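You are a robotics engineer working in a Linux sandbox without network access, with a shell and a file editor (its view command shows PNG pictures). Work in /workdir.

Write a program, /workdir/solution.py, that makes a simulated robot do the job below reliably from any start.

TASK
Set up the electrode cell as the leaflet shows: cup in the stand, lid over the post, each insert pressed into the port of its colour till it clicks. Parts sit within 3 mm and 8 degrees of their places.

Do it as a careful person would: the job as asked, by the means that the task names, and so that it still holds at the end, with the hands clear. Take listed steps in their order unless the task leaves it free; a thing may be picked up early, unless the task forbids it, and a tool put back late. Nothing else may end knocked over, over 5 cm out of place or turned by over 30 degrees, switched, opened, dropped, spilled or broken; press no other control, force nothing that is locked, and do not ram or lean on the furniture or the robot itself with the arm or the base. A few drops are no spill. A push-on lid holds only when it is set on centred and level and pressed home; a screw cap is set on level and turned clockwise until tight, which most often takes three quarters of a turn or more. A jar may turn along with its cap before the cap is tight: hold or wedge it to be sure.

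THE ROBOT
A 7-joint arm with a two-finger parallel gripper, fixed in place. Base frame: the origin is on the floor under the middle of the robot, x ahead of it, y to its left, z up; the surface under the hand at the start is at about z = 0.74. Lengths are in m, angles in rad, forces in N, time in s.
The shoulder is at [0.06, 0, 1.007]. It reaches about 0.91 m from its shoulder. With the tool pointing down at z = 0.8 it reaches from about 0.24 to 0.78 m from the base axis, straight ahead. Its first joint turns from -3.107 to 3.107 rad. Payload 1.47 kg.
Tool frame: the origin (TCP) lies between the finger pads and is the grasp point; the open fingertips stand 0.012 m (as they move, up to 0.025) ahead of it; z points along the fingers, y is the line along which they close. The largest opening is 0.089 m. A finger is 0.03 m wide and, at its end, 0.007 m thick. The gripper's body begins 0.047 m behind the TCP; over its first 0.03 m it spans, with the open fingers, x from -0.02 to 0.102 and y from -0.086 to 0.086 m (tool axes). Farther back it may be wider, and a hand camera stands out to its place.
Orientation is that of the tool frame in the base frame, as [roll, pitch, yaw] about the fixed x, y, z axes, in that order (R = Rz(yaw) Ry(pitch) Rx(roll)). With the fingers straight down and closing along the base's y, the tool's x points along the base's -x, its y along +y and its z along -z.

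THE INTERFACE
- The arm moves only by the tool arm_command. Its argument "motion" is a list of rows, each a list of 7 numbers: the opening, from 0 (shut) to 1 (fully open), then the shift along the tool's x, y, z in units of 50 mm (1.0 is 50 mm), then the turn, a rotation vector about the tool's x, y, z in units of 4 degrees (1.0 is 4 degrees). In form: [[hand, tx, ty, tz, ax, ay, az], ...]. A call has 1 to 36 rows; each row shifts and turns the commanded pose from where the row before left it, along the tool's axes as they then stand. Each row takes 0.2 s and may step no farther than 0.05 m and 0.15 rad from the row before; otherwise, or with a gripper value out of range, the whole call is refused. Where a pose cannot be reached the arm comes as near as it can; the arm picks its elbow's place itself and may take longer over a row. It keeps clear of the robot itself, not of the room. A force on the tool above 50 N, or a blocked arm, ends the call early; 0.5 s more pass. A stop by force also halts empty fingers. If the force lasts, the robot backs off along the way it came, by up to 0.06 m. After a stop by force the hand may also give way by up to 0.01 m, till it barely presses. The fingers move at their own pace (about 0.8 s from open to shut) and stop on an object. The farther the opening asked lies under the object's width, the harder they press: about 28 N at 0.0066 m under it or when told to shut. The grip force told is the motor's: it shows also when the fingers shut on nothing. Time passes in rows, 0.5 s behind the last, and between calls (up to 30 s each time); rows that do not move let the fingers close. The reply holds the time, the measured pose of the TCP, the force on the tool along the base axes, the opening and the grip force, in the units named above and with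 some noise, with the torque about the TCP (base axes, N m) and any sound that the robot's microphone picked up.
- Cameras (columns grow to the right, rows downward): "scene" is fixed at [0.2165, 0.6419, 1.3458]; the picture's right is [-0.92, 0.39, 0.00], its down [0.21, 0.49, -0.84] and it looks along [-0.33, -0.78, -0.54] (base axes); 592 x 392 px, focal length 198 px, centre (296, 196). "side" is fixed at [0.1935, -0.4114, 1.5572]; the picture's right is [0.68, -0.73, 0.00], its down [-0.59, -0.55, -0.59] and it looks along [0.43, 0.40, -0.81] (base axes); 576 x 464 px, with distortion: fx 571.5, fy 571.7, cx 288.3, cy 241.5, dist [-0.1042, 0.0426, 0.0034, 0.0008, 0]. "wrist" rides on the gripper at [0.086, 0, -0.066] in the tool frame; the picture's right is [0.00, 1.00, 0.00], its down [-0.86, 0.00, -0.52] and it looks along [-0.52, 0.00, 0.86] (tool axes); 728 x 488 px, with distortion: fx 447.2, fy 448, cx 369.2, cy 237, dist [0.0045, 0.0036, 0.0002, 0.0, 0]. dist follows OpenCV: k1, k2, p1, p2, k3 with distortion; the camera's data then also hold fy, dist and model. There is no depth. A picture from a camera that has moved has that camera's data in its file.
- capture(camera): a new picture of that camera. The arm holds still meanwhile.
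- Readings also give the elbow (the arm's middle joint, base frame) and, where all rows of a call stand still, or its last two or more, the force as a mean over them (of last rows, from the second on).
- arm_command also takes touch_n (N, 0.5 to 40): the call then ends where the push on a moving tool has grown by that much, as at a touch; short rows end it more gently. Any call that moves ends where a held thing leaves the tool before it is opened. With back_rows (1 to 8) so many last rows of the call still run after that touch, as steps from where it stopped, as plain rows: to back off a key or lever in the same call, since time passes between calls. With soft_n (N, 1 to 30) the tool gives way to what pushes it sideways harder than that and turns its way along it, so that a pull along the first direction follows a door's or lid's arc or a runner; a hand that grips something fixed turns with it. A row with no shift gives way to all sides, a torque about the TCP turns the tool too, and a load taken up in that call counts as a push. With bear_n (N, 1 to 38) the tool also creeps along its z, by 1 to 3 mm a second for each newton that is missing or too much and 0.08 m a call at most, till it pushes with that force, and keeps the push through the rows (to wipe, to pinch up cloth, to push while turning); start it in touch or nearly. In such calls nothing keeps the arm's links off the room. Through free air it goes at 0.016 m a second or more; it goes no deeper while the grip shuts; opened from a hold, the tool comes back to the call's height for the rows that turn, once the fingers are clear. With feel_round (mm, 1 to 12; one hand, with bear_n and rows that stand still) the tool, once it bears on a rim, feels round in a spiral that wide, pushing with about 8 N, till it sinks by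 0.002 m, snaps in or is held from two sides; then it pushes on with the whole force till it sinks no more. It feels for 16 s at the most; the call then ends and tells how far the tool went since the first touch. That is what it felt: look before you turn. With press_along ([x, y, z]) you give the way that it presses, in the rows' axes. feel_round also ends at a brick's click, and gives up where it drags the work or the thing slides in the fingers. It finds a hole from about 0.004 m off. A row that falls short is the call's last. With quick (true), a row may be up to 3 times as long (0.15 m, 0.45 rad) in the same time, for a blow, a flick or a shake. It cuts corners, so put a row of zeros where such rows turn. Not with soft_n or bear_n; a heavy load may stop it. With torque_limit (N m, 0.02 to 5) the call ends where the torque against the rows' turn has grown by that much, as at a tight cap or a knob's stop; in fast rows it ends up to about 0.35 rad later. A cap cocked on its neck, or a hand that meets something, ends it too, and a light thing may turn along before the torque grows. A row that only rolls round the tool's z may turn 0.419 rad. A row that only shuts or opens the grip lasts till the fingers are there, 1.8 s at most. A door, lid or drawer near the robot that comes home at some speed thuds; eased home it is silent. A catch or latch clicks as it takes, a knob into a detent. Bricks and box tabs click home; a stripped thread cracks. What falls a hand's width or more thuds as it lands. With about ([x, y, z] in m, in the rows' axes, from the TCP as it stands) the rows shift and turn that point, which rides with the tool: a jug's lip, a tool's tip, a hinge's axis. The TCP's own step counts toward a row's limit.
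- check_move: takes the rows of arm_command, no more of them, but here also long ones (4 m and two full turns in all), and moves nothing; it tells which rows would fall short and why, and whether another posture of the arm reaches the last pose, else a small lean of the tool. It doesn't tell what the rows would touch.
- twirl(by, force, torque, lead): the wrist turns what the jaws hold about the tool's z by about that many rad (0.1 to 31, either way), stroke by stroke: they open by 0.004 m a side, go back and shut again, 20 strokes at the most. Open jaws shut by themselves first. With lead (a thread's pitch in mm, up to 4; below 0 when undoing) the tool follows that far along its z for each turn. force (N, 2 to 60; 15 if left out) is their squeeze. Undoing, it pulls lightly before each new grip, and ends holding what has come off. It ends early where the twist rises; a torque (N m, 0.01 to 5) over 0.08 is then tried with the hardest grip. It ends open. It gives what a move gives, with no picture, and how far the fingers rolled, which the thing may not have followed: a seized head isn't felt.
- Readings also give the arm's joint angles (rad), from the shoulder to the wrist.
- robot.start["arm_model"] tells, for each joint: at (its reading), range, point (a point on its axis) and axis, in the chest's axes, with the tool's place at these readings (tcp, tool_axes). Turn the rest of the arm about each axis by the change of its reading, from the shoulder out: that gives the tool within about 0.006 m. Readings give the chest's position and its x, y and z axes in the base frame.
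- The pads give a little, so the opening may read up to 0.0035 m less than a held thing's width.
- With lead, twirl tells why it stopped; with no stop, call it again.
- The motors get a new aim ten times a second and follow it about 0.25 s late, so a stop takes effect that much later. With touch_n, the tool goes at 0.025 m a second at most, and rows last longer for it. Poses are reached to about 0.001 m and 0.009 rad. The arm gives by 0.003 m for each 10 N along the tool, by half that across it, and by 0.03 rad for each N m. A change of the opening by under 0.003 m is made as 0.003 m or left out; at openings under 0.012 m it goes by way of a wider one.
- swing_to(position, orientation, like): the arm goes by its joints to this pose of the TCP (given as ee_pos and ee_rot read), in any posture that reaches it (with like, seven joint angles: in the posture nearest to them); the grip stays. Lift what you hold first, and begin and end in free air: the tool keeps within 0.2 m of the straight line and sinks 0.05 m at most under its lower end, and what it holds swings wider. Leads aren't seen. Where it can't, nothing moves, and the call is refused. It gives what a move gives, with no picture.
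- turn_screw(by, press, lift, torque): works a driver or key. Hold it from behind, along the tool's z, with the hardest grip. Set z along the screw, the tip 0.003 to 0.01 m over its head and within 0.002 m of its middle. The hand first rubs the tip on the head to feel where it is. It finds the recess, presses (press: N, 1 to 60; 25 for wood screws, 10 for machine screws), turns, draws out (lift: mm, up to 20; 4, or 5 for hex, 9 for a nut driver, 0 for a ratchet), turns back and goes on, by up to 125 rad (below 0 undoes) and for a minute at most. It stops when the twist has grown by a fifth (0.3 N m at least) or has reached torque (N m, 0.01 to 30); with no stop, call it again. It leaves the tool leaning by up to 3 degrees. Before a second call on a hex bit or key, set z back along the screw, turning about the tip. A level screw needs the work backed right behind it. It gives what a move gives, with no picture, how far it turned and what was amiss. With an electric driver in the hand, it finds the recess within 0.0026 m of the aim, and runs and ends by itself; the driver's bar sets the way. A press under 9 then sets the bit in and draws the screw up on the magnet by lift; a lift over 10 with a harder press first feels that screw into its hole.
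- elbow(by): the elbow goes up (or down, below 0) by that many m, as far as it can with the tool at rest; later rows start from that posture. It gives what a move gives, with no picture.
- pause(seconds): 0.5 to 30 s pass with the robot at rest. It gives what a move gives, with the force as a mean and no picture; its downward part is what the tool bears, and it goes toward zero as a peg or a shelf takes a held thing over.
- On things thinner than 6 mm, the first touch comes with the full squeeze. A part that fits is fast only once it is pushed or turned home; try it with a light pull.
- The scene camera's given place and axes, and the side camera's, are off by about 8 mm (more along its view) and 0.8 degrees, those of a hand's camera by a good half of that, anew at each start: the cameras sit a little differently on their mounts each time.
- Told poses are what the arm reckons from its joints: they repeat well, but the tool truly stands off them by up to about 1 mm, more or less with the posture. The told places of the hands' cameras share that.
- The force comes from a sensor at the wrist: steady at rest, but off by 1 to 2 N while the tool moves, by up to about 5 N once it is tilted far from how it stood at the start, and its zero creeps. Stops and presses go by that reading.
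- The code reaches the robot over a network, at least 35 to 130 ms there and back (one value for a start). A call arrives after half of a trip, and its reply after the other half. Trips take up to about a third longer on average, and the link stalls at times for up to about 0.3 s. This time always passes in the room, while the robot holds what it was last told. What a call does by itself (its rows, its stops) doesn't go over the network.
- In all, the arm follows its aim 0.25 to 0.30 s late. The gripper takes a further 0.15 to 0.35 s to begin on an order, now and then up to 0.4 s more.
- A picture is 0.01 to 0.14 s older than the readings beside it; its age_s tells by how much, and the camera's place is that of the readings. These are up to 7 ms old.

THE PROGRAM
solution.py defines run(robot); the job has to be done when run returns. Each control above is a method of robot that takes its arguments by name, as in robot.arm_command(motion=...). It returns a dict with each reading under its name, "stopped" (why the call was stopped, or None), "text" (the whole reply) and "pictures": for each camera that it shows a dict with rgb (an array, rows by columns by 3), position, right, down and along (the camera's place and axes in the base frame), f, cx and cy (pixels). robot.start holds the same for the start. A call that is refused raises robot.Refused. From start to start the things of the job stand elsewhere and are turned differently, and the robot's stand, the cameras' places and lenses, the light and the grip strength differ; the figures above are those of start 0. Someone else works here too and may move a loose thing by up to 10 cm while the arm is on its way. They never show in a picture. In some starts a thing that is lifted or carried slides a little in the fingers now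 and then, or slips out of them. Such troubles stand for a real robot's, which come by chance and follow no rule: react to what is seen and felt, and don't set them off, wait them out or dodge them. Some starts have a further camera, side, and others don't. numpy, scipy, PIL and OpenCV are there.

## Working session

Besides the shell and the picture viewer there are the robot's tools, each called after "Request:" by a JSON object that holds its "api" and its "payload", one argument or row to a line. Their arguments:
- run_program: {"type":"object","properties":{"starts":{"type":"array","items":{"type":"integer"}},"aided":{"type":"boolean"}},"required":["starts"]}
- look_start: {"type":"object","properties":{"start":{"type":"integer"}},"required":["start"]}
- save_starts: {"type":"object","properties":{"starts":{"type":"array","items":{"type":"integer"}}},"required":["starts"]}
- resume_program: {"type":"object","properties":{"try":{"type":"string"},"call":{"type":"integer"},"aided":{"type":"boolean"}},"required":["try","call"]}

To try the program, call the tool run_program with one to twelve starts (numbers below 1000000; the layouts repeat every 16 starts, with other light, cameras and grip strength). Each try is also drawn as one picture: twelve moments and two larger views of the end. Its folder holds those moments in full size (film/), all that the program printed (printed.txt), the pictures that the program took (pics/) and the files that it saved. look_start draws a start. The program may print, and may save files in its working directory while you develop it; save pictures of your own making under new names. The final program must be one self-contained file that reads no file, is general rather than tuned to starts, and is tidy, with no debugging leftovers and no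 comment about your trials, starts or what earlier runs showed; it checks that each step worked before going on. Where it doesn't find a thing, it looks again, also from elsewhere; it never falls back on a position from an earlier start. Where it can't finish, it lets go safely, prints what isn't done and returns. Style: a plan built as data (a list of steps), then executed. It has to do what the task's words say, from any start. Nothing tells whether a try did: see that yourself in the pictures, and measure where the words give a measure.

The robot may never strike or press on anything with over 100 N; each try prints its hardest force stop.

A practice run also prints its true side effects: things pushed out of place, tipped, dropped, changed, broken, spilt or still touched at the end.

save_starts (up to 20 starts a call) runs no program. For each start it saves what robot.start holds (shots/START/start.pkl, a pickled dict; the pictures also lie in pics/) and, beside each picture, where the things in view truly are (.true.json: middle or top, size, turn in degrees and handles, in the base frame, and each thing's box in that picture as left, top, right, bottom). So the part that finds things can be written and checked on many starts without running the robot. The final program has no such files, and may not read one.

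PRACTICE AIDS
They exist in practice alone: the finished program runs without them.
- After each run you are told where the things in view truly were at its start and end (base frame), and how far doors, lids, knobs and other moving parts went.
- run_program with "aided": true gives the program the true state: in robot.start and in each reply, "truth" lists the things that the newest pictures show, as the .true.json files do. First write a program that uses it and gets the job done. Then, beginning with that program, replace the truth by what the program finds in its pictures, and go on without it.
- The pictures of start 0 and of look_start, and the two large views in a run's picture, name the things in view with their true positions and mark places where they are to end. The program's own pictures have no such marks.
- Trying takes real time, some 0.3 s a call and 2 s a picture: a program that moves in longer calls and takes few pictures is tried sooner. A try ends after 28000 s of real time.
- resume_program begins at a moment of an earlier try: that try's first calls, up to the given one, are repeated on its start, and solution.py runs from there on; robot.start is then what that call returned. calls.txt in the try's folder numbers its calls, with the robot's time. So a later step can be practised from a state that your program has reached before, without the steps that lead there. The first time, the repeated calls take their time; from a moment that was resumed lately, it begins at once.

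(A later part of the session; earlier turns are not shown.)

Request:
{"api": "run_program", "payload": {
  "starts": [312,313,314,315,316,317,318,319,320,321,322,323]
}}

```text
start 312: the program ran to its end; ended at 533 s after 320 calls; force stops 0; side effects: none; picture: runs/023_start312/film.png
truly, at the start (base frame, m): cell stand middle [0.561, -0.007, 0.797], turned 115.0 degrees; glass cell cup middle [0.536, 0.253, 0.78], turned 65.0 degrees; cell lid middle [0.649, 0.245, 0.757], turned -31.0 degrees; port stopper middle [0.583, -0.296, 0.816], turned -89.0 degrees; gas inlet tube middle [0.583, -0.26, 0.803], turned -89.0 degrees; counter electrode middle [0.582, -0.224, 0.812], turned -89.0 degrees; reference electrode middle [0.582, -0.188, 0.819], turned -89.0 degrees; working electrode middle [0.582, -0.152, 0.827], turned -89.0 degrees; cell parts board middle [0.61, 0.21, 0.744], turned -90.0 degrees
truly, at the end (base frame, m): cell stand middle [0.561, -0.007, 0.797], turned 115.0 degrees; glass cell cup middle [0.565, -0.004, 0.797], turned 65.0 degrees; cell lid middle [0.553, -0.01, 0.834], turned 116.0 degrees; port stopper middle [0.578, 0.002, 0.844], turned -94.0 degrees; gas inlet tube middle [0.562, 0.011, 0.832], turned -93.0 degrees; counter electrode middle [0.575, -0.016, 0.841], turned -49.0 degrees; reference electrode middle [0.549, -0.002, 0.848], turned 56.0 degrees; working electrode middle [0.557, -0.018, 0.855], turned -32.0 degrees; electrode holder middle [0.583, -0.223, 0.778], turned -89.0 degrees; cell leaflet middle [0.832, 0.057, 0.873], turned -91.0 degrees; cell parts board middle [0.61, 0.21, 0.744], turned -90.0 degrees
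done: parts found and camera calibrated
done: cup in the stand
done: lid over the post
done: black insert in its port
done: black insert clicked home
done: yellow insert in its port
done: yellow insert clicked home
done: red insert in its port
done: red insert clicked home
done: blue insert in its port
done: blue insert clicked home
done: green insert in its port
done: green insert clicked home
done: hand clear and cell checked

start 313: the program ran to its end; ended at 576 s after 352 calls; force stops 0; side effects: none; picture: runs/023_start313/film.png
truly, at the start (base frame, m): cell stand middle [0.604, 0.017, 0.797], turned -91.0 degrees; glass cell cup middle [0.663, 0.363, 0.783], turned 66.0 degrees; cell lid middle [0.651, 0.196, 0.758], turned -44.0 degrees; port stopper middle [0.647, -0.28, 0.816], turned -102.0 degrees; gas inlet tube middle [0.654, -0.245, 0.803], turned -102.0 degrees; counter electrode middle [0.662, -0.209, 0.812], turned -102.0 degrees; reference electrode middle [0.669, -0.174, 0.819], turned -102.0 degrees; working electrode middle [0.677, -0.139, 0.826], turned -102.0 degrees
truly, at the end (base frame, m): cell stand middle [0.604, 0.017, 0.797], turned -91.0 degrees; glass cell cup middle [0.599, 0.017, 0.797], turned 66.0 degrees; cell lid middle [0.611, 0.016, 0.834], turned -89.0 degrees; port stopper middle [0.583, 0.016, 0.844], turned -102.0 degrees; gas inlet tube middle [0.594, 0.001, 0.832], turned -72.0 degrees; counter electrode middle [0.594, 0.031, 0.841], turned -70.0 degrees; reference electrode middle [0.611, 0.007, 0.848], turned 5.0 degrees; working electrode middle [0.611, 0.025, 0.855], turned -39.0 degrees; electrode holder middle [0.661, -0.209, 0.778], turned -102.0 degrees; cell leaflet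 middle [0.898, 0.034, 0.873], turned -86.0 degrees; cell parts board middle [0.631, 0.293, 0.744], turned -95.0 degrees
done: parts found and camera calibrated
done: cup in the stand
done: lid over the post
done: black insert in its port
done: black insert clicked home
done: yellow insert in its port
done: yellow insert clicked home
done: red insert in its port
done: red insert clicked home
done: blue insert in its port
done: blue insert clicked home
done: green insert in its port
done: green insert clicked home
done: hand clear and cell checked

start 314: the program ran to its end; ended at 547 s after 347 calls; force stops 0; side effects: none; picture: runs/023_start314/film.png
truly, at the start (base frame, m): cell stand middle [0.668, 0.139, 0.797], turned 67.0 degrees; glass cell cup middle [0.631, 0.46, 0.781], turned -134.0 degrees; cell lid middle [0.622, 0.308, 0.757], turned -3.0 degrees; port stopper middle [0.631, -0.134, 0.816], turned -85.0 degrees; gas inlet tube middle [0.628, -0.098, 0.803], turned -85.0 degrees; counter electrode middle [0.625, -0.062, 0.812], turned -85.0 degrees; reference electrode middle [0.621, -0.027, 0.819], turned -85.0 degrees; working electrode middle [0.618, 0.009, 0.827], turned -85.0 degrees; electrode holder middle [0.625, -0.062, 0.778], turned -85.0 degrees; cell parts board middle [0.586, 0.354, 0.744], turned -90.0 degrees; cell leaflet middle [0.867, 0.157, 0.873], turned -90.0 degrees
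truly, at the end (base frame, m): cell stand middle [0.668, 0.139, 0.797], turned 67.0 degrees; glass cell cup middle [0.673, 0.136, 0.797], turned -33.0 degrees; cell lid middle [0.661, 0.142, 0.834], turned 66.0 degrees; port stopper middle [0.686, 0.13, 0.844], turned -77.0 degrees; gas inlet tube middle [0.682, 0.148, 0.832], turned 86.0 degrees; counter electrode middle [0.671, 0.121, 0.841], turned -94.0 degrees; reference electrode middle [0.664, 0.15, 0.848], turned -80.0 degrees; working electrode middle [0.657, 0.133, 0.855], turned 77.0 degrees; cell leaflet middle [0.867, 0.157, 0.873], turned -90.0 degrees; electrode holder middle [0.624, -0.063, 0.778], turned -85.0 degrees; cell parts board middle [0.586, 0.354, 0.744], turned -90.0 degrees
done: parts found and camera calibrated
done: cup in the stand
done: lid over the post
done: black insert in its port
done: black insert clicked home
done: yellow insert in its port
done: yellow insert clicked home
done: red insert in its port
done: red insert clicked home
done: blue insert in its port
done: blue insert clicked home
done: green insert in its port
done: green insert clicked home
done: hand clear and cell checked

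start 315: the program ran to its end; ended at 516 s after 325 calls; force stops 0; side effects: none; picture: runs/023_start315/film.png
truly, at the start (base frame, m): cell stand middle [0.641, 0.092, 0.797], turned -156.0 degrees; glass cell cup middle [0.59, 0.411, 0.783], turned -99.0 degrees; cell lid middle [0.537, 0.296, 0.753], turned 83.0 degrees; port stopper middle [0.598, -0.213, 0.816], turned -92.0 degrees; gas inlet tube middle [0.599, -0.177, 0.803], turned -92.0 degrees; counter electrode middle [0.6, -0.141, 0.812], turned -92.0 degrees; reference electrode middle [0.602, -0.105, 0.819], turned -92.0 degrees; working electrode middle [0.603, -0.069, 0.827], turned -92.0 degrees; cell parts board middle [0.608, 0.332, 0.744], turned -87.0 degrees
truly, at the end (base frame, m): cell stand middle [0.641, 0.092, 0.797], turned -156.0 degrees; glass cell cup middle [0.639, 0.096, 0.797], turned -158.0 degrees; cell lid middle [0.643, 0.085, 0.834], turned -155.0 degrees; port stopper middle [0.631, 0.11, 0.844], turned -96.0 degrees; gas inlet tube middle [0.623, 0.094, 0.832], turned -81.0 degrees; counter electrode middle [0.649, 0.107, 0.841], turned -156.0 degrees; reference electrode middle [0.635, 0.081, 0.848], turned 143.0 degrees; working electrode middle [0.652, 0.089, 0.855], turned -36.0 degrees; cell leaflet middle [0.85, 0.119, 0.873], turned -95.0 degrees; electrode holder middle [0.599, -0.141, 0.778], turned -92.0 degrees; cell parts board middle [0.608, 0.332, 0.744], turned -87.0 degrees
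done: parts found and camera calibrated
done: cup in the stand
done: lid over the post
done: black insert in its port
done: black insert clicked home
done: yellow insert in its port
done: yellow insert clicked home
done: red insert in its port
done: red insert clicked home
done: blue insert in its port
done: blue insert clicked home
done: green insert in its port
done: green insert clicked home
done: hand clear and cell checked

start 316: the program ran to its end; ended at 552 s after 325 calls; force stops 0; side effects: none; picture: runs/023_start316/film.png
truly, at the start (base frame, m): cell stand middle [0.739, 0.089, 0.797], turned -82.0 degrees; glass cell cup middle [0.718, 0.329, 0.783], turned 86.0 degrees; cell lid middle [0.724, 0.227, 0.757], turned -125.0 degrees; port stopper middle [0.704, -0.178, 0.816], turned -82.0 degrees; gas inlet tube middle [0.699, -0.142, 0.803], turned -82.0 degrees; counter electrode middle [0.693, -0.106, 0.812], turned -82.0 degrees; reference electrode middle [0.688, -0.071, 0.819], turned -82.0 degrees; working electrode middle [0.683, -0.035, 0.827], turned -82.0 degrees; electrode holder middle [0.693, -0.106, 0.778], turned -82.0 degrees
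truly, at the end (base frame, m): cell stand middle [0.739, 0.089, 0.797], turned -82.0 degrees; glass cell cup middle [0.733, 0.088, 0.797], turned 85.0 degrees; cell lid middle [0.746, 0.09, 0.834], turned -82.0 degrees; port stopper middle [0.718, 0.086, 0.844], turned -90.0 degrees; gas inlet tube middle [0.731, 0.073, 0.832], turned -63.0 degrees; counter electrode middle [0.727, 0.102, 0.841], turned -75.0 degrees; reference electrode middle [0.747, 0.081, 0.848], turned 31.0 degrees; working electrode middle [0.745, 0.099, 0.855], turned -73.0 degrees; electrode holder middle [0.693, -0.106, 0.778], turned -81.0 degrees; cell leaflet middle [0.972, 0.114, 0.873], turned -88.0 degrees; cell parts board middle [0.749, 0.313, 0.744], turned -104.0 degrees
done: parts found and camera calibrated
done: cup in the stand
done: lid over the post
done: black insert in its port
done: black insert clicked home
done: yellow insert in its port
done: yellow insert clicked home
done: red insert in its port
done: red insert clicked home
done: blue insert in its port
done: blue insert clicked home
done: green insert in its port
done: green insert clicked home
done: hand clear and cell checked

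start 317: the program ran to its end; ended at 536 s after 323 calls; force stops 0; side effects: none; picture: runs/023_start317/film.png
truly, at the start (base frame, m): cell stand middle [0.531, 0.015, 0.797], turned -108.0 degrees; glass cell cup middle [0.623, 0.297, 0.78], turned 116.0 degrees; cell lid middle [0.557, 0.197, 0.757], turned 28.0 degrees; port stopper middle [0.567, -0.327, 0.816], turned -73.0 degrees; gas inlet tube middle [0.556, -0.292, 0.803], turned -73.0 degrees; counter electrode middle [0.545, -0.258, 0.812], turned -73.0 degrees; reference electrode middle [0.535, -0.224, 0.819], turned -73.0 degrees; working electrode middle [0.524, -0.189, 0.827], turned -73.0 degrees; electrode holder middle [0.545, -0.258, 0.778], turned -73.0 degrees; cell parts board middle [0.535, 0.217, 0.744], turned -100.0 degrees
truly, at the end (base frame, m): cell stand middle [0.531, 0.015, 0.797], turned -108.0 degrees; glass cell cup middle [0.526, 0.016, 0.797], turned 111.0 degrees; cell lid middle [0.538, 0.012, 0.834], turned -107.0 degrees; port stopper middle [0.511, 0.02, 0.844], turned -75.0 degrees; gas inlet tube middle [0.517, 0.003, 0.832], turned -73.0 degrees; counter electrode middle [0.525, 0.031, 0.841], turned -105.0 degrees; reference electrode middle [0.535, 0.003, 0.848], turned 30.0 degrees; working electrode middle [0.54, 0.021, 0.855], turned -13.0 degrees; cell parts board middle [0.535, 0.217, 0.744], turned -100.0 degrees; cell leaflet middle [0.789, -0.003, 0.873], turned -82.0 degrees; electrode holder middle [0.544, -0.258, 0.778], turned -73.0 degrees
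done: parts found and camera calibrated
done: cup in the stand
done: lid over the post
done: black insert in its port
done: black insert clicked home
done: yellow insert in its port
done: yellow insert clicked home
done: red insert in its port
done: red insert clicked home
done: blue insert in its port
done: blue insert clicked home
done: green insert in its port
done: green insert clicked home
done: hand clear and cell checked

start 318: the program ran to its end; ended at 534 s after 340 calls; force stops 0; side effects: none; picture: runs/023_start318/film.png
truly, at the start (base frame, m): cell stand middle [0.691, 0.036, 0.797], turned -144.0 degrees; glass cell cup middle [0.779, 0.202, 0.781], turned -5.0 degrees; cell lid middle [0.646, 0.194, 0.755], turned -171.0 degrees; port stopper middle [0.699, -0.259, 0.816], turned -105.0 degrees; gas inlet tube middle [0.708, -0.224, 0.803], turned -105.0 degrees; counter electrode middle [0.718, -0.189, 0.812], turned -105.0 degrees; reference electrode middle [0.727, -0.155, 0.819], turned -105.0 degrees; working electrode middle [0.737, -0.12, 0.827], turned -105.0 degrees; electrode holder middle [0.718, -0.189, 0.778], turned -105.0 degrees
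truly, at the end (base frame, m): cell stand middle [0.691, 0.036, 0.797], turned -144.0 degrees; glass cell cup middle [0.688, 0.04, 0.797], turned -34.0 degrees; cell lid middle [0.695, 0.029, 0.834], turned -142.0 degrees; port stopper middle [0.678, 0.052, 0.844], turned -113.0 degrees; gas inlet tube middle [0.673, 0.034, 0.832], turned -82.0 degrees; counter electrode middle [0.696, 0.052, 0.841], turned -128.0 degrees; reference electrode middle [0.688, 0.024, 0.848], turned -95.0 degrees; working electrode middle [0.702, 0.035, 0.855], turned -23.0 degrees; electrode holder middle [0.718, -0.189, 0.778], turned -106.0 degrees; cell parts board middle [0.716, 0.24, 0.744], turned -96.0 degrees; cell leaflet middle [0.962, 0.109, 0.873], turned -92.0 degrees
done: parts found and camera calibrated
done: cup in the stand
done: lid over the post
done: black insert in its port
done: black insert clicked home
done: yellow insert in its port
done: yellow insert clicked home
done: red insert in its port
done: red insert clicked home
done: blue insert in its port
done: blue insert clicked home
done: green insert in its port
done: green insert clicked home
done: hand clear and cell checked

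start 319: the program ran to its end; ended at 571 s after 359 calls; force stops 0; side effects: none; picture: runs/023_start319/film.png
truly, at the start (base frame, m): cell stand middle [0.651, 0.041, 0.797], turned -2.0 degrees; glass cell cup middle [0.659, 0.327, 0.783], turned 14.0 degrees; cell lid middle [0.654, 0.231, 0.757], turned 165.0 degrees; port stopper middle [0.66, -0.281, 0.816], turned -84.0 degrees; gas inlet tube middle [0.656, -0.245, 0.803], turned -84.0 degrees; counter electrode middle [0.652, -0.209, 0.812], turned -84.0 degrees; reference electrode middle [0.649, -0.173, 0.819], turned -84.0 degrees; working electrode middle [0.645, -0.137, 0.827], turned -84.0 degrees; cell parts board middle [0.674, 0.275, 0.744], turned -106.0 degrees
truly, at the end (base frame, m): cell stand middle [0.651, 0.041, 0.797], turned -2.0 degrees; glass cell cup middle [0.651, 0.035, 0.797], turned -45.0 degrees; cell lid middle [0.651, 0.048, 0.834], turned -4.0 degrees; port stopper middle [0.649, 0.02, 0.844], turned -85.0 degrees; gas inlet tube middle [0.665, 0.029, 0.832], turned -88.0 degrees; counter electrode middle [0.635, 0.031, 0.841], turned -87.0 degrees; reference electrode middle [0.66, 0.047, 0.848], turned -57.0 degrees; working electrode middle [0.642, 0.048, 0.855], turned 151.0 degrees; cell leaflet middle [0.892, 0.071, 0.873], turned -95.0 degrees; electrode holder middle [0.651, -0.209, 0.778], turned -84.0 degrees; cell parts board middle [0.674, 0.275, 0.744], turned -106.0 degrees
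done: parts found and camera calibrated
done: cup in the stand
done: lid over the post
done: black insert in its port
done: black insert clicked home
done: yellow insert in its port
done: yellow insert clicked home
done: red insert in its port
done: red insert clicked home
done: blue insert in its port
done: blue insert clicked home
done: green insert in its port
done: green insert clicked home
done: hand clear and cell checked

start 320: the program ran to its end; ended at 424 s after 203 calls; force stops 0; side effects: none; picture: runs/023_start320/film.png
truly, at the start (base frame, m): cell stand middle [0.562, -0.027, 0.797], turned 176.0 degrees; glass cell cup middle [0.573, 0.269, 0.783], turned 103.0 degrees; cell lid middle [0.598, 0.128, 0.757], turned -105.0 degrees; port stopper middle [0.583, -0.34, 0.816], turned -98.0 degrees; gas inlet tube middle [0.588, -0.304, 0.803], turned -98.0 degrees; counter electrode middle [0.593, -0.269, 0.812], turned -98.0 degrees; reference electrode middle [0.598, -0.233, 0.819], turned -98.0 degrees; working electrode middle [0.602, -0.197, 0.827], turned -98.0 degrees; electrode holder middle [0.593, -0.269, 0.778], turned -98.0 degrees
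truly, at the end (base frame, m): cell stand middle [0.562, -0.027, 0.797], turned 176.0 degrees; glass cell cup middle [0.562, -0.022, 0.797], turned 163.0 degrees; cell lid middle [0.561, -0.034, 0.834], turned 177.0 degrees; port stopper middle [0.619, -0.032, 0.769], turned -5.0 degrees; gas inlet tube middle [0.588, -0.304, 0.803], turned -98.0 degrees; counter electrode middle [0.593, -0.268, 0.812], turned -98.0 degrees; reference electrode middle [0.598, -0.233, 0.819], turned -98.0 degrees; working electrode middle [0.602, -0.197, 0.827], turned -98.0 degrees; cell leaflet middle [0.808, 0.031, 0.873], turned -90.0 degrees; electrode holder middle [0.593, -0.269, 0.778], turned -98.0 degrees; cell parts board middle [0.61, 0.219, 0.744], turned -79.0 degrees; blue scrub top middle [0.847, -0.382, 0.788], its own corners (two of the hem, then the upper outer ends) [[0.753, -0.391, 0.747], [0.857, -0.363, 0.746], [0.766, -0.512, 0.756], [0.778, -0.323, 0.745]], the middle of its top edge [0.957, -0.415, 0.749], 12% lying open
done: parts found and camera calibrated
done: cup in the stand
done: lid over the post
black insert in its port: the hand was stopped on its way: stopped in row 10: the held thing left the tool; the commanded pose is now the measured one
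black insert in its port: the hand was stopped on its way: stopped in row 6: the held thing left the tool; the commanded pose is now the measured one
black insert in its port: something is in the hand's way
black insert in its port: something is in the hand's way
black insert in its port: the hand met something on its way to the black
black insert in its port: the hand met something on its way to the black
black insert in its port: the hand met something on its way to the black
black insert in its port: the hand met something on its way to the black
not done: black insert in its port; black insert clicked home; yellow insert in its port; yellow insert clicked home; red insert in its port; red insert clicked home; blue insert in its port; blue insert clicked home; green insert in its port; green insert clicked home; hand clear and cell checked

start 321: the program ran to its end; ended at 554 s after 331 calls; force stops 0; side effects: none; picture: runs/023_start321/film.png
truly, at the start (base frame, m): cell stand middle [0.611, 0.097, 0.797], turned -114.0 degrees; glass cell cup middle [0.516, 0.414, 0.781], turned -31.0 degrees; cell lid middle [0.521, 0.249, 0.757], turned -29.0 degrees; port stopper middle [0.579, -0.233, 0.816], turned -96.0 degrees; gas inlet tube middle [0.583, -0.197, 0.803], turned -96.0 degrees; counter electrode middle [0.587, -0.162, 0.812], turned -96.0 degrees; reference electrode middle [0.591, -0.126, 0.819], turned -96.0 degrees; working electrode middle [0.595, -0.09, 0.827], turned -96.0 degrees; electrode holder middle [0.587, -0.162, 0.778], turned -96.0 degrees
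truly, at the end (base frame, m): cell stand middle [0.611, 0.097, 0.797], turned -114.0 degrees; glass cell cup middle [0.606, 0.099, 0.797], turned -46.0 degrees; cell lid middle [0.617, 0.094, 0.834], turned -113.0 degrees; port stopper middle [0.591, 0.105, 0.844], turned -93.0 degrees; gas inlet tube middle [0.595, 0.087, 0.832], turned -92.0 degrees; counter electrode middle [0.607, 0.114, 0.841], turned -105.0 degrees; reference electrode middle [0.613, 0.086, 0.848], turned 2.0 degrees; working electrode middle [0.621, 0.102, 0.855], turned -30.0 degrees; cell leaflet middle [0.816, 0.146, 0.873], turned -89.0 degrees; cell parts board middle [0.544, 0.31, 0.744], turned -73.0 degrees; electrode holder middle [0.587, -0.161, 0.778], turned -96.0 degrees
done: parts found and camera calibrated
done: cup in the stand
done: lid over the post
done: black insert in its port
done: black insert clicked home
done: yellow insert in its port
done: yellow insert clicked home
done: red insert in its port
done: red insert clicked home
done: blue insert in its port
done: blue insert clicked home
done: green insert in its port
done: green insert clicked home
done: hand clear and cell checked

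start 322: the program ran to its end; ended at 511 s after 314 calls; force stops 0; side effects: none; picture: runs/023_start322/film.png
truly, at the start (base frame, m): cell stand middle [0.561, 0.141, 0.797], turned 9.0 degrees; glass cell cup middle [0.585, 0.444, 0.783], turned 18.0 degrees; cell lid middle [0.618, 0.287, 0.757], turned -86.0 degrees; port stopper middle [0.568, -0.184, 0.816], turned -75.0 degrees; gas inlet tube middle [0.559, -0.149, 0.803], turned -75.0 degrees; counter electrode middle [0.55, -0.115, 0.812], turned -75.0 degrees; reference electrode middle [0.541, -0.08, 0.819], turned -75.0 degrees; working electrode middle [0.532, -0.045, 0.827], turned -75.0 degrees; cell parts board middle [0.56, 0.359, 0.744], turned -88.0 degrees
truly, at the end (base frame, m): cell stand middle [0.561, 0.141, 0.797], turned 9.0 degrees; glass cell cup middle [0.562, 0.136, 0.797], turned 77.0 degrees; cell lid middle [0.559, 0.148, 0.834], turned 7.0 degrees; port stopper middle [0.563, 0.121, 0.844], turned -68.0 degrees; gas inlet tube middle [0.576, 0.133, 0.832], turned -129.0 degrees; counter electrode middle [0.547, 0.129, 0.841], turned -159.0 degrees; reference electrode middle [0.569, 0.15, 0.848], turned -53.0 degrees; working electrode middle [0.55, 0.147, 0.855], turned 174.0 degrees; electrode holder middle [0.549, -0.114, 0.778], turned -75.0 degrees; cell leaflet middle [0.817, 0.213, 0.873], turned -97.0 degrees; cell parts board middle [0.56, 0.359, 0.744], turned -88.0 degrees
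done: parts found and camera calibrated
done: cup in the stand
done: lid over the post
done: black insert in its port
done: black insert clicked home
done: yellow insert in its port
done: yellow insert clicked home
done: red insert in its port
done: red insert clicked home
done: blue insert in its port
done: blue insert clicked home
done: green insert in its port
done: green insert clicked home
done: hand clear and cell checked

start 323: the program ran to its end; ended at 569 s after 354 calls; force stops 0; side effects: none; picture: runs/023_start323/film.png
truly, at the start (base frame, m): cell stand middle [0.707, -0.06, 0.797], turned 36.0 degrees; glass cell cup middle [0.707, 0.201, 0.783], turned -11.0 degrees; cell lid middle [0.6, 0.236, 0.755], turned 72.0 degrees; port stopper middle [0.645, -0.363, 0.816], turned -82.0 degrees; gas inlet tube middle [0.64, -0.328, 0.803], turned -82.0 degrees; counter electrode middle [0.635, -0.292, 0.812], turned -82.0 degrees; reference electrode middle [0.63, -0.256, 0.819], turned -82.0 degrees; working electrode middle [0.625, -0.221, 0.827], turned -82.0 degrees; electrode holder middle [0.635, -0.292, 0.778], turned -82.0 degrees
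truly, at the end (base frame, m): cell stand middle [0.707, -0.06, 0.797], turned 36.0 degrees; glass cell cup middle [0.71, -0.065, 0.797], turned -56.0 degrees; cell lid middle [0.702, -0.055, 0.834], turned 35.0 degrees; port stopper middle [0.718, -0.078, 0.844], turned -77.0 degrees; gas inlet tube middle [0.724, -0.061, 0.832], turned 53.0 degrees; counter electrode middle [0.7, -0.078, 0.841], turned -121.0 degrees; reference electrode middle [0.709, -0.05, 0.848], turned -94.0 degrees; working electrode middle [0.694, -0.06, 0.855], turned 73.0 degrees; cell leaflet middle [0.912, -0.002, 0.873], turned -90.0 degrees; electrode holder middle [0.635, -0.291, 0.778], turned -82.0 degrees; cell parts board middle [0.659, 0.17, 0.744], turned -96.0 degrees
done: parts found and camera calibrated
done: cup in the stand
done: lid over the post
done: black insert in its port
done: black insert clicked home
done: yellow insert in its port
done: yellow insert clicked home
red insert in its port: the hand was stopped on its way: stopped in row 5: the held thing left the tool; the commanded pose is now the measured one
done: red insert in its port
done: red insert clicked home
done: blue insert in its port
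done: blue insert clicked home
done: green insert in its port
done: green insert clicked home
done: hand clear and cell checked
```

View /workdir/runs/023_start320/film.png

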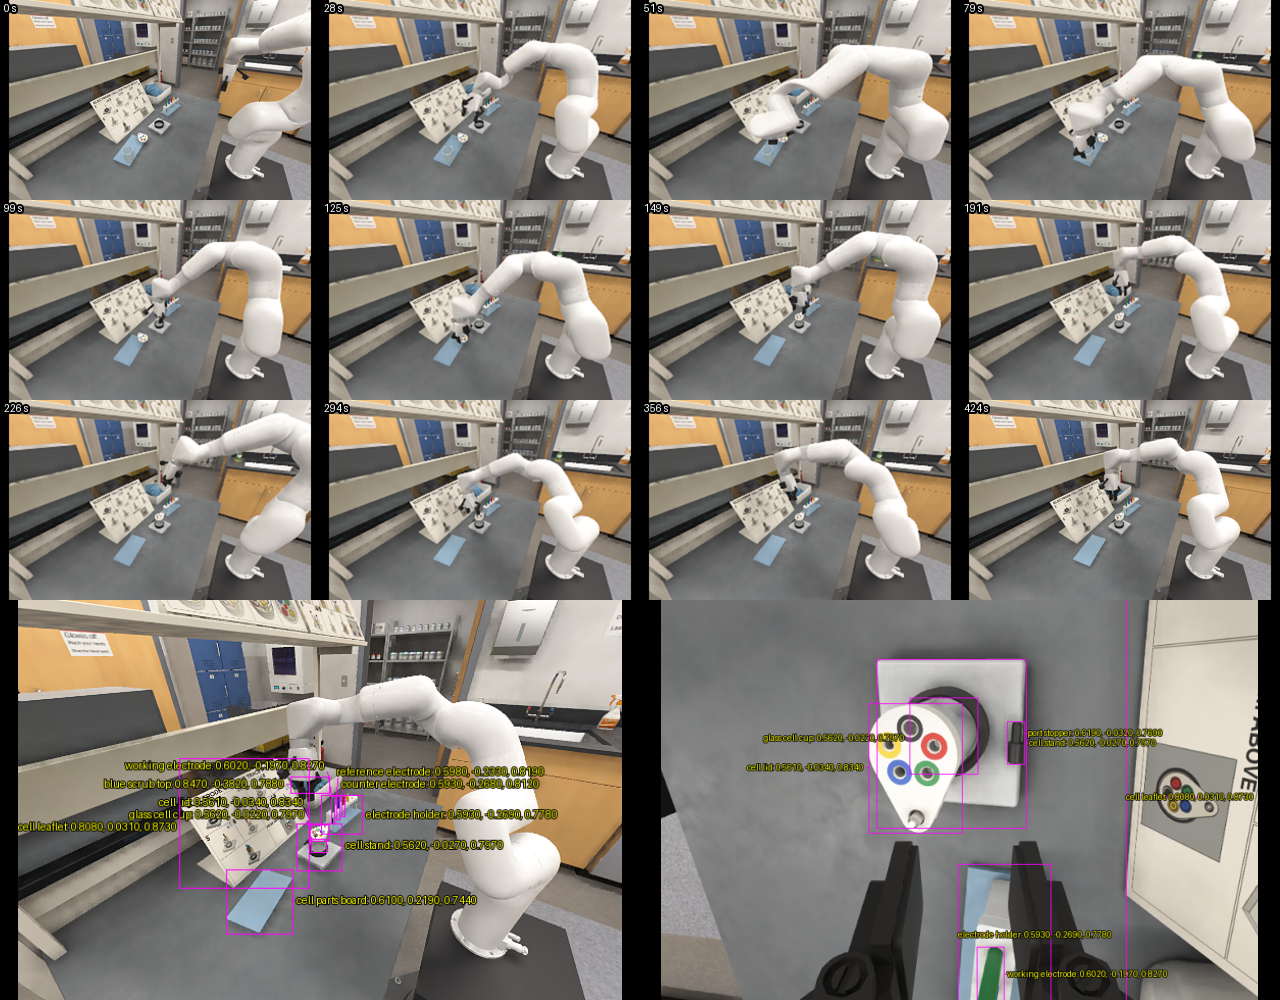

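```bash
cd /workdir; cat dev/pics.py; ls runs/023_start320/pics | tr '\n' ' '; grep -v "arm_command$" runs/023_start320/calls.txt | tail -42 | cut -c1-120
```

```text
import sys,glob,cv2,numpy as np
# pics.py run first count cols scale
run,first,count,cols,sc=sys.argv[1],int(sys.argv[2]),int(sys.argv[3]),int(sys.argv[4]),float(sys.argv[5])
fs=sorted(glob.glob(f'/workdir/runs/{run}/pics/*_wrist.png')); fs=fs[first:][:count]
ims=[]
for f in fs:
    im=cv2.resize(cv2.imread(f),None,fx=sc,fy=sc,interpolation=cv2.INTER_AREA); cv2.putText(im,f[-13:-10],(3,14),0,.5,(0,0,255),1); ims.append(im)
while len(ims)%cols: ims.append(np.zeros_like(ims[0]))
cv2.imwrite(sys.argv[6] if len(sys.argv)>6 else '/tmp/a.png',np.vstack([np.hstack(ims[i:i+cols]) for i in range(0,len(ims),cols)]))
000_scene.json 000_scene.png 000_side.json 000_side.png 000_wrist.json 000_wrist.png 005_wrist.json 005_wrist.png 008_wrist.json 008_wrist.png 012_wrist.json 012_wrist.png 016_wrist.json 016_wrist.png 020_wrist.json 020_wrist.png 023_wrist.json 023_wrist.png 027_wrist.json 027_wrist.png 030_wrist.json 030_wrist.png 034_wrist.json 034_wrist.png 038_wrist.json 038_wrist.png 041_wrist.json 041_wrist.png 045_wrist.json 045_wrist.png 049_wrist.json 049_wrist.png 054_wrist.json 054_wrist.png 060_wrist.json 060_wrist.png 065_wrist.json 065_wrist.png 069_wrist.json 069_wrist.png 082_wrist.json 082_wrist.png 089_wrist.json 089_wrist.png 095_wrist.json 095_wrist.png 100_wrist.json 100_wrist.png 112_wrist.json 112_wrist.png 118_wrist.json 118_wrist.png 124_wrist.json 124_wrist.png 128_wrist.json 128_wrist.png 134_wrist.json 134_wrist.png 140_wrist.json 140_wrist.png 150_wrist.json 150_wrist.png 154_wrist.json 154_wrist.png 159_wrist.json 159_wrist.png 165_wrist.json 165_wrist.png 176_wrist.json 176_wrist.png 181_wrist.json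 181_wrist.png 189_wrist.json 189_wrist.png 194_wrist.json 194_wrist.png 203_wrist.json 203_wrist.png 207_wrist.json 207_wrist.png 217_wrist.json 217_wrist.png 222_wrist.json 222_wrist.png 231_wrist.json 231_wrist.png 236_wrist.json 236_wrist.png 1 0.9 s elbow
4 9.0 s capture
7 12.7 s capture
10 16.4 s capture
13 23.9 s capture
16 28.0 s capture
19 32.3 s capture
22 38.3 s capture
25 41.2 s capture
28 47.1 s capture
31 51.5 s capture
34 55.6 s capture
37 62.5 s capture
40 66.5 s capture
44 72.6 s capture
49 81.3 s capture
53 87.8 s capture
56 93.4 s capture
67 109.1 s capture
72 118.7 s capture
77 127.3 s capture
81 134.0 s capture
91 149.0 s capture
96 157.9 s capture
101 166.4 s capture
105 172.4 s capture
110 189.6 s capture
115 201.5 s capture
123 215.3 s capture
127 223.4 s capture
131 236.6 s capture
136 245.5 s capture
145 274.7 s capture
150 283.6 s capture
157 305.1 s capture
161 314.9 s capture
169 336.5 s capture
173 346.7 s capture
182 369.5 s capture
186 383.7 s capture
194 405.4 s capture
199 416.4 s capture
```

```bash
cd /workdir; python3 - <<'E'
import glob
from PIL import Image, ImageDraw
W=Image.new('RGB',(6*240,2*200+2*320))
for i,k in enumerate(range(312,324)):
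    p=sorted(glob.glob(f'runs/023_start{k}/pics/*wrist.png'))[-1]
    im=Image.open(p).convert('RGB').crop((244,100,484,300)); ImageDraw.Draw(im).text((4,4),str(k),fill='yellow')
    W.paste(im,(i%6*240,i//6*200))
for i,r in enumerate(['023_start320','017_start202','020_start113','020_start119','020_start124','020_start127']):
    p=sorted(glob.glob(f'runs/{r}/pics/*wrist.png'))[-1]
    im=Image.open(p).convert('RGB').resize((480,320),Image.LANCZOS); ImageDraw.Draw(im).text((4,4),r,fill='red')
    W.paste(im,(i%3*480,400+i//3*320))
W.save('/tmp/a.png')
E
sed -n 296,314p src/4_job.py; ls dev | tr '\n' ' '
```

```text
        return np.vstack(points + [self.rack])

    def bottom(self, tool):
        """The lowest point of the hand and what it holds, at this pose."""
        points = [box(*ranges) for ranges in hand_boxes(self.arm.opening)]
        if self.held:
            points += [carry(self.hold, part) for part in PARTS[self.held].body]
        points = carry(tool, np.vstack(points))
        return points[np.argmin(points[:, 2])]

    def raised(self, tool, z):
        """The pose lifted till nothing hangs below z, and tipped if the reach asks it."""
        for _ in range(2):
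            rise = z - self.bottom(tool)[2]
            if rise < 0.001:
                break
            tool = shifted(tool, rise * UP)
            tool = self.arm.within_reach(tool, self.bottom(tool))
        return tool
a.png after.py b.png base.py build.sh c.png clean.py crops.py ed.py g_lid.py g_rk.py g_st.py g_st2.py jv.py lib.py m0.npy m_scene.png m_side.png m_wrist.png mont.py ov.py pics.py s_.py show.py stats.py sumr.py t1.py t_black.py t_calsim.py t_cup.py t_cup2.py t_dims.py t_fallen.py t_find.py t_hand.py t_hold.py t_hold2.py t_plan.py t_post.py t_stand.py t_tmp.py vis0.py x_drop.py x_giveup.py x_land.py 
```

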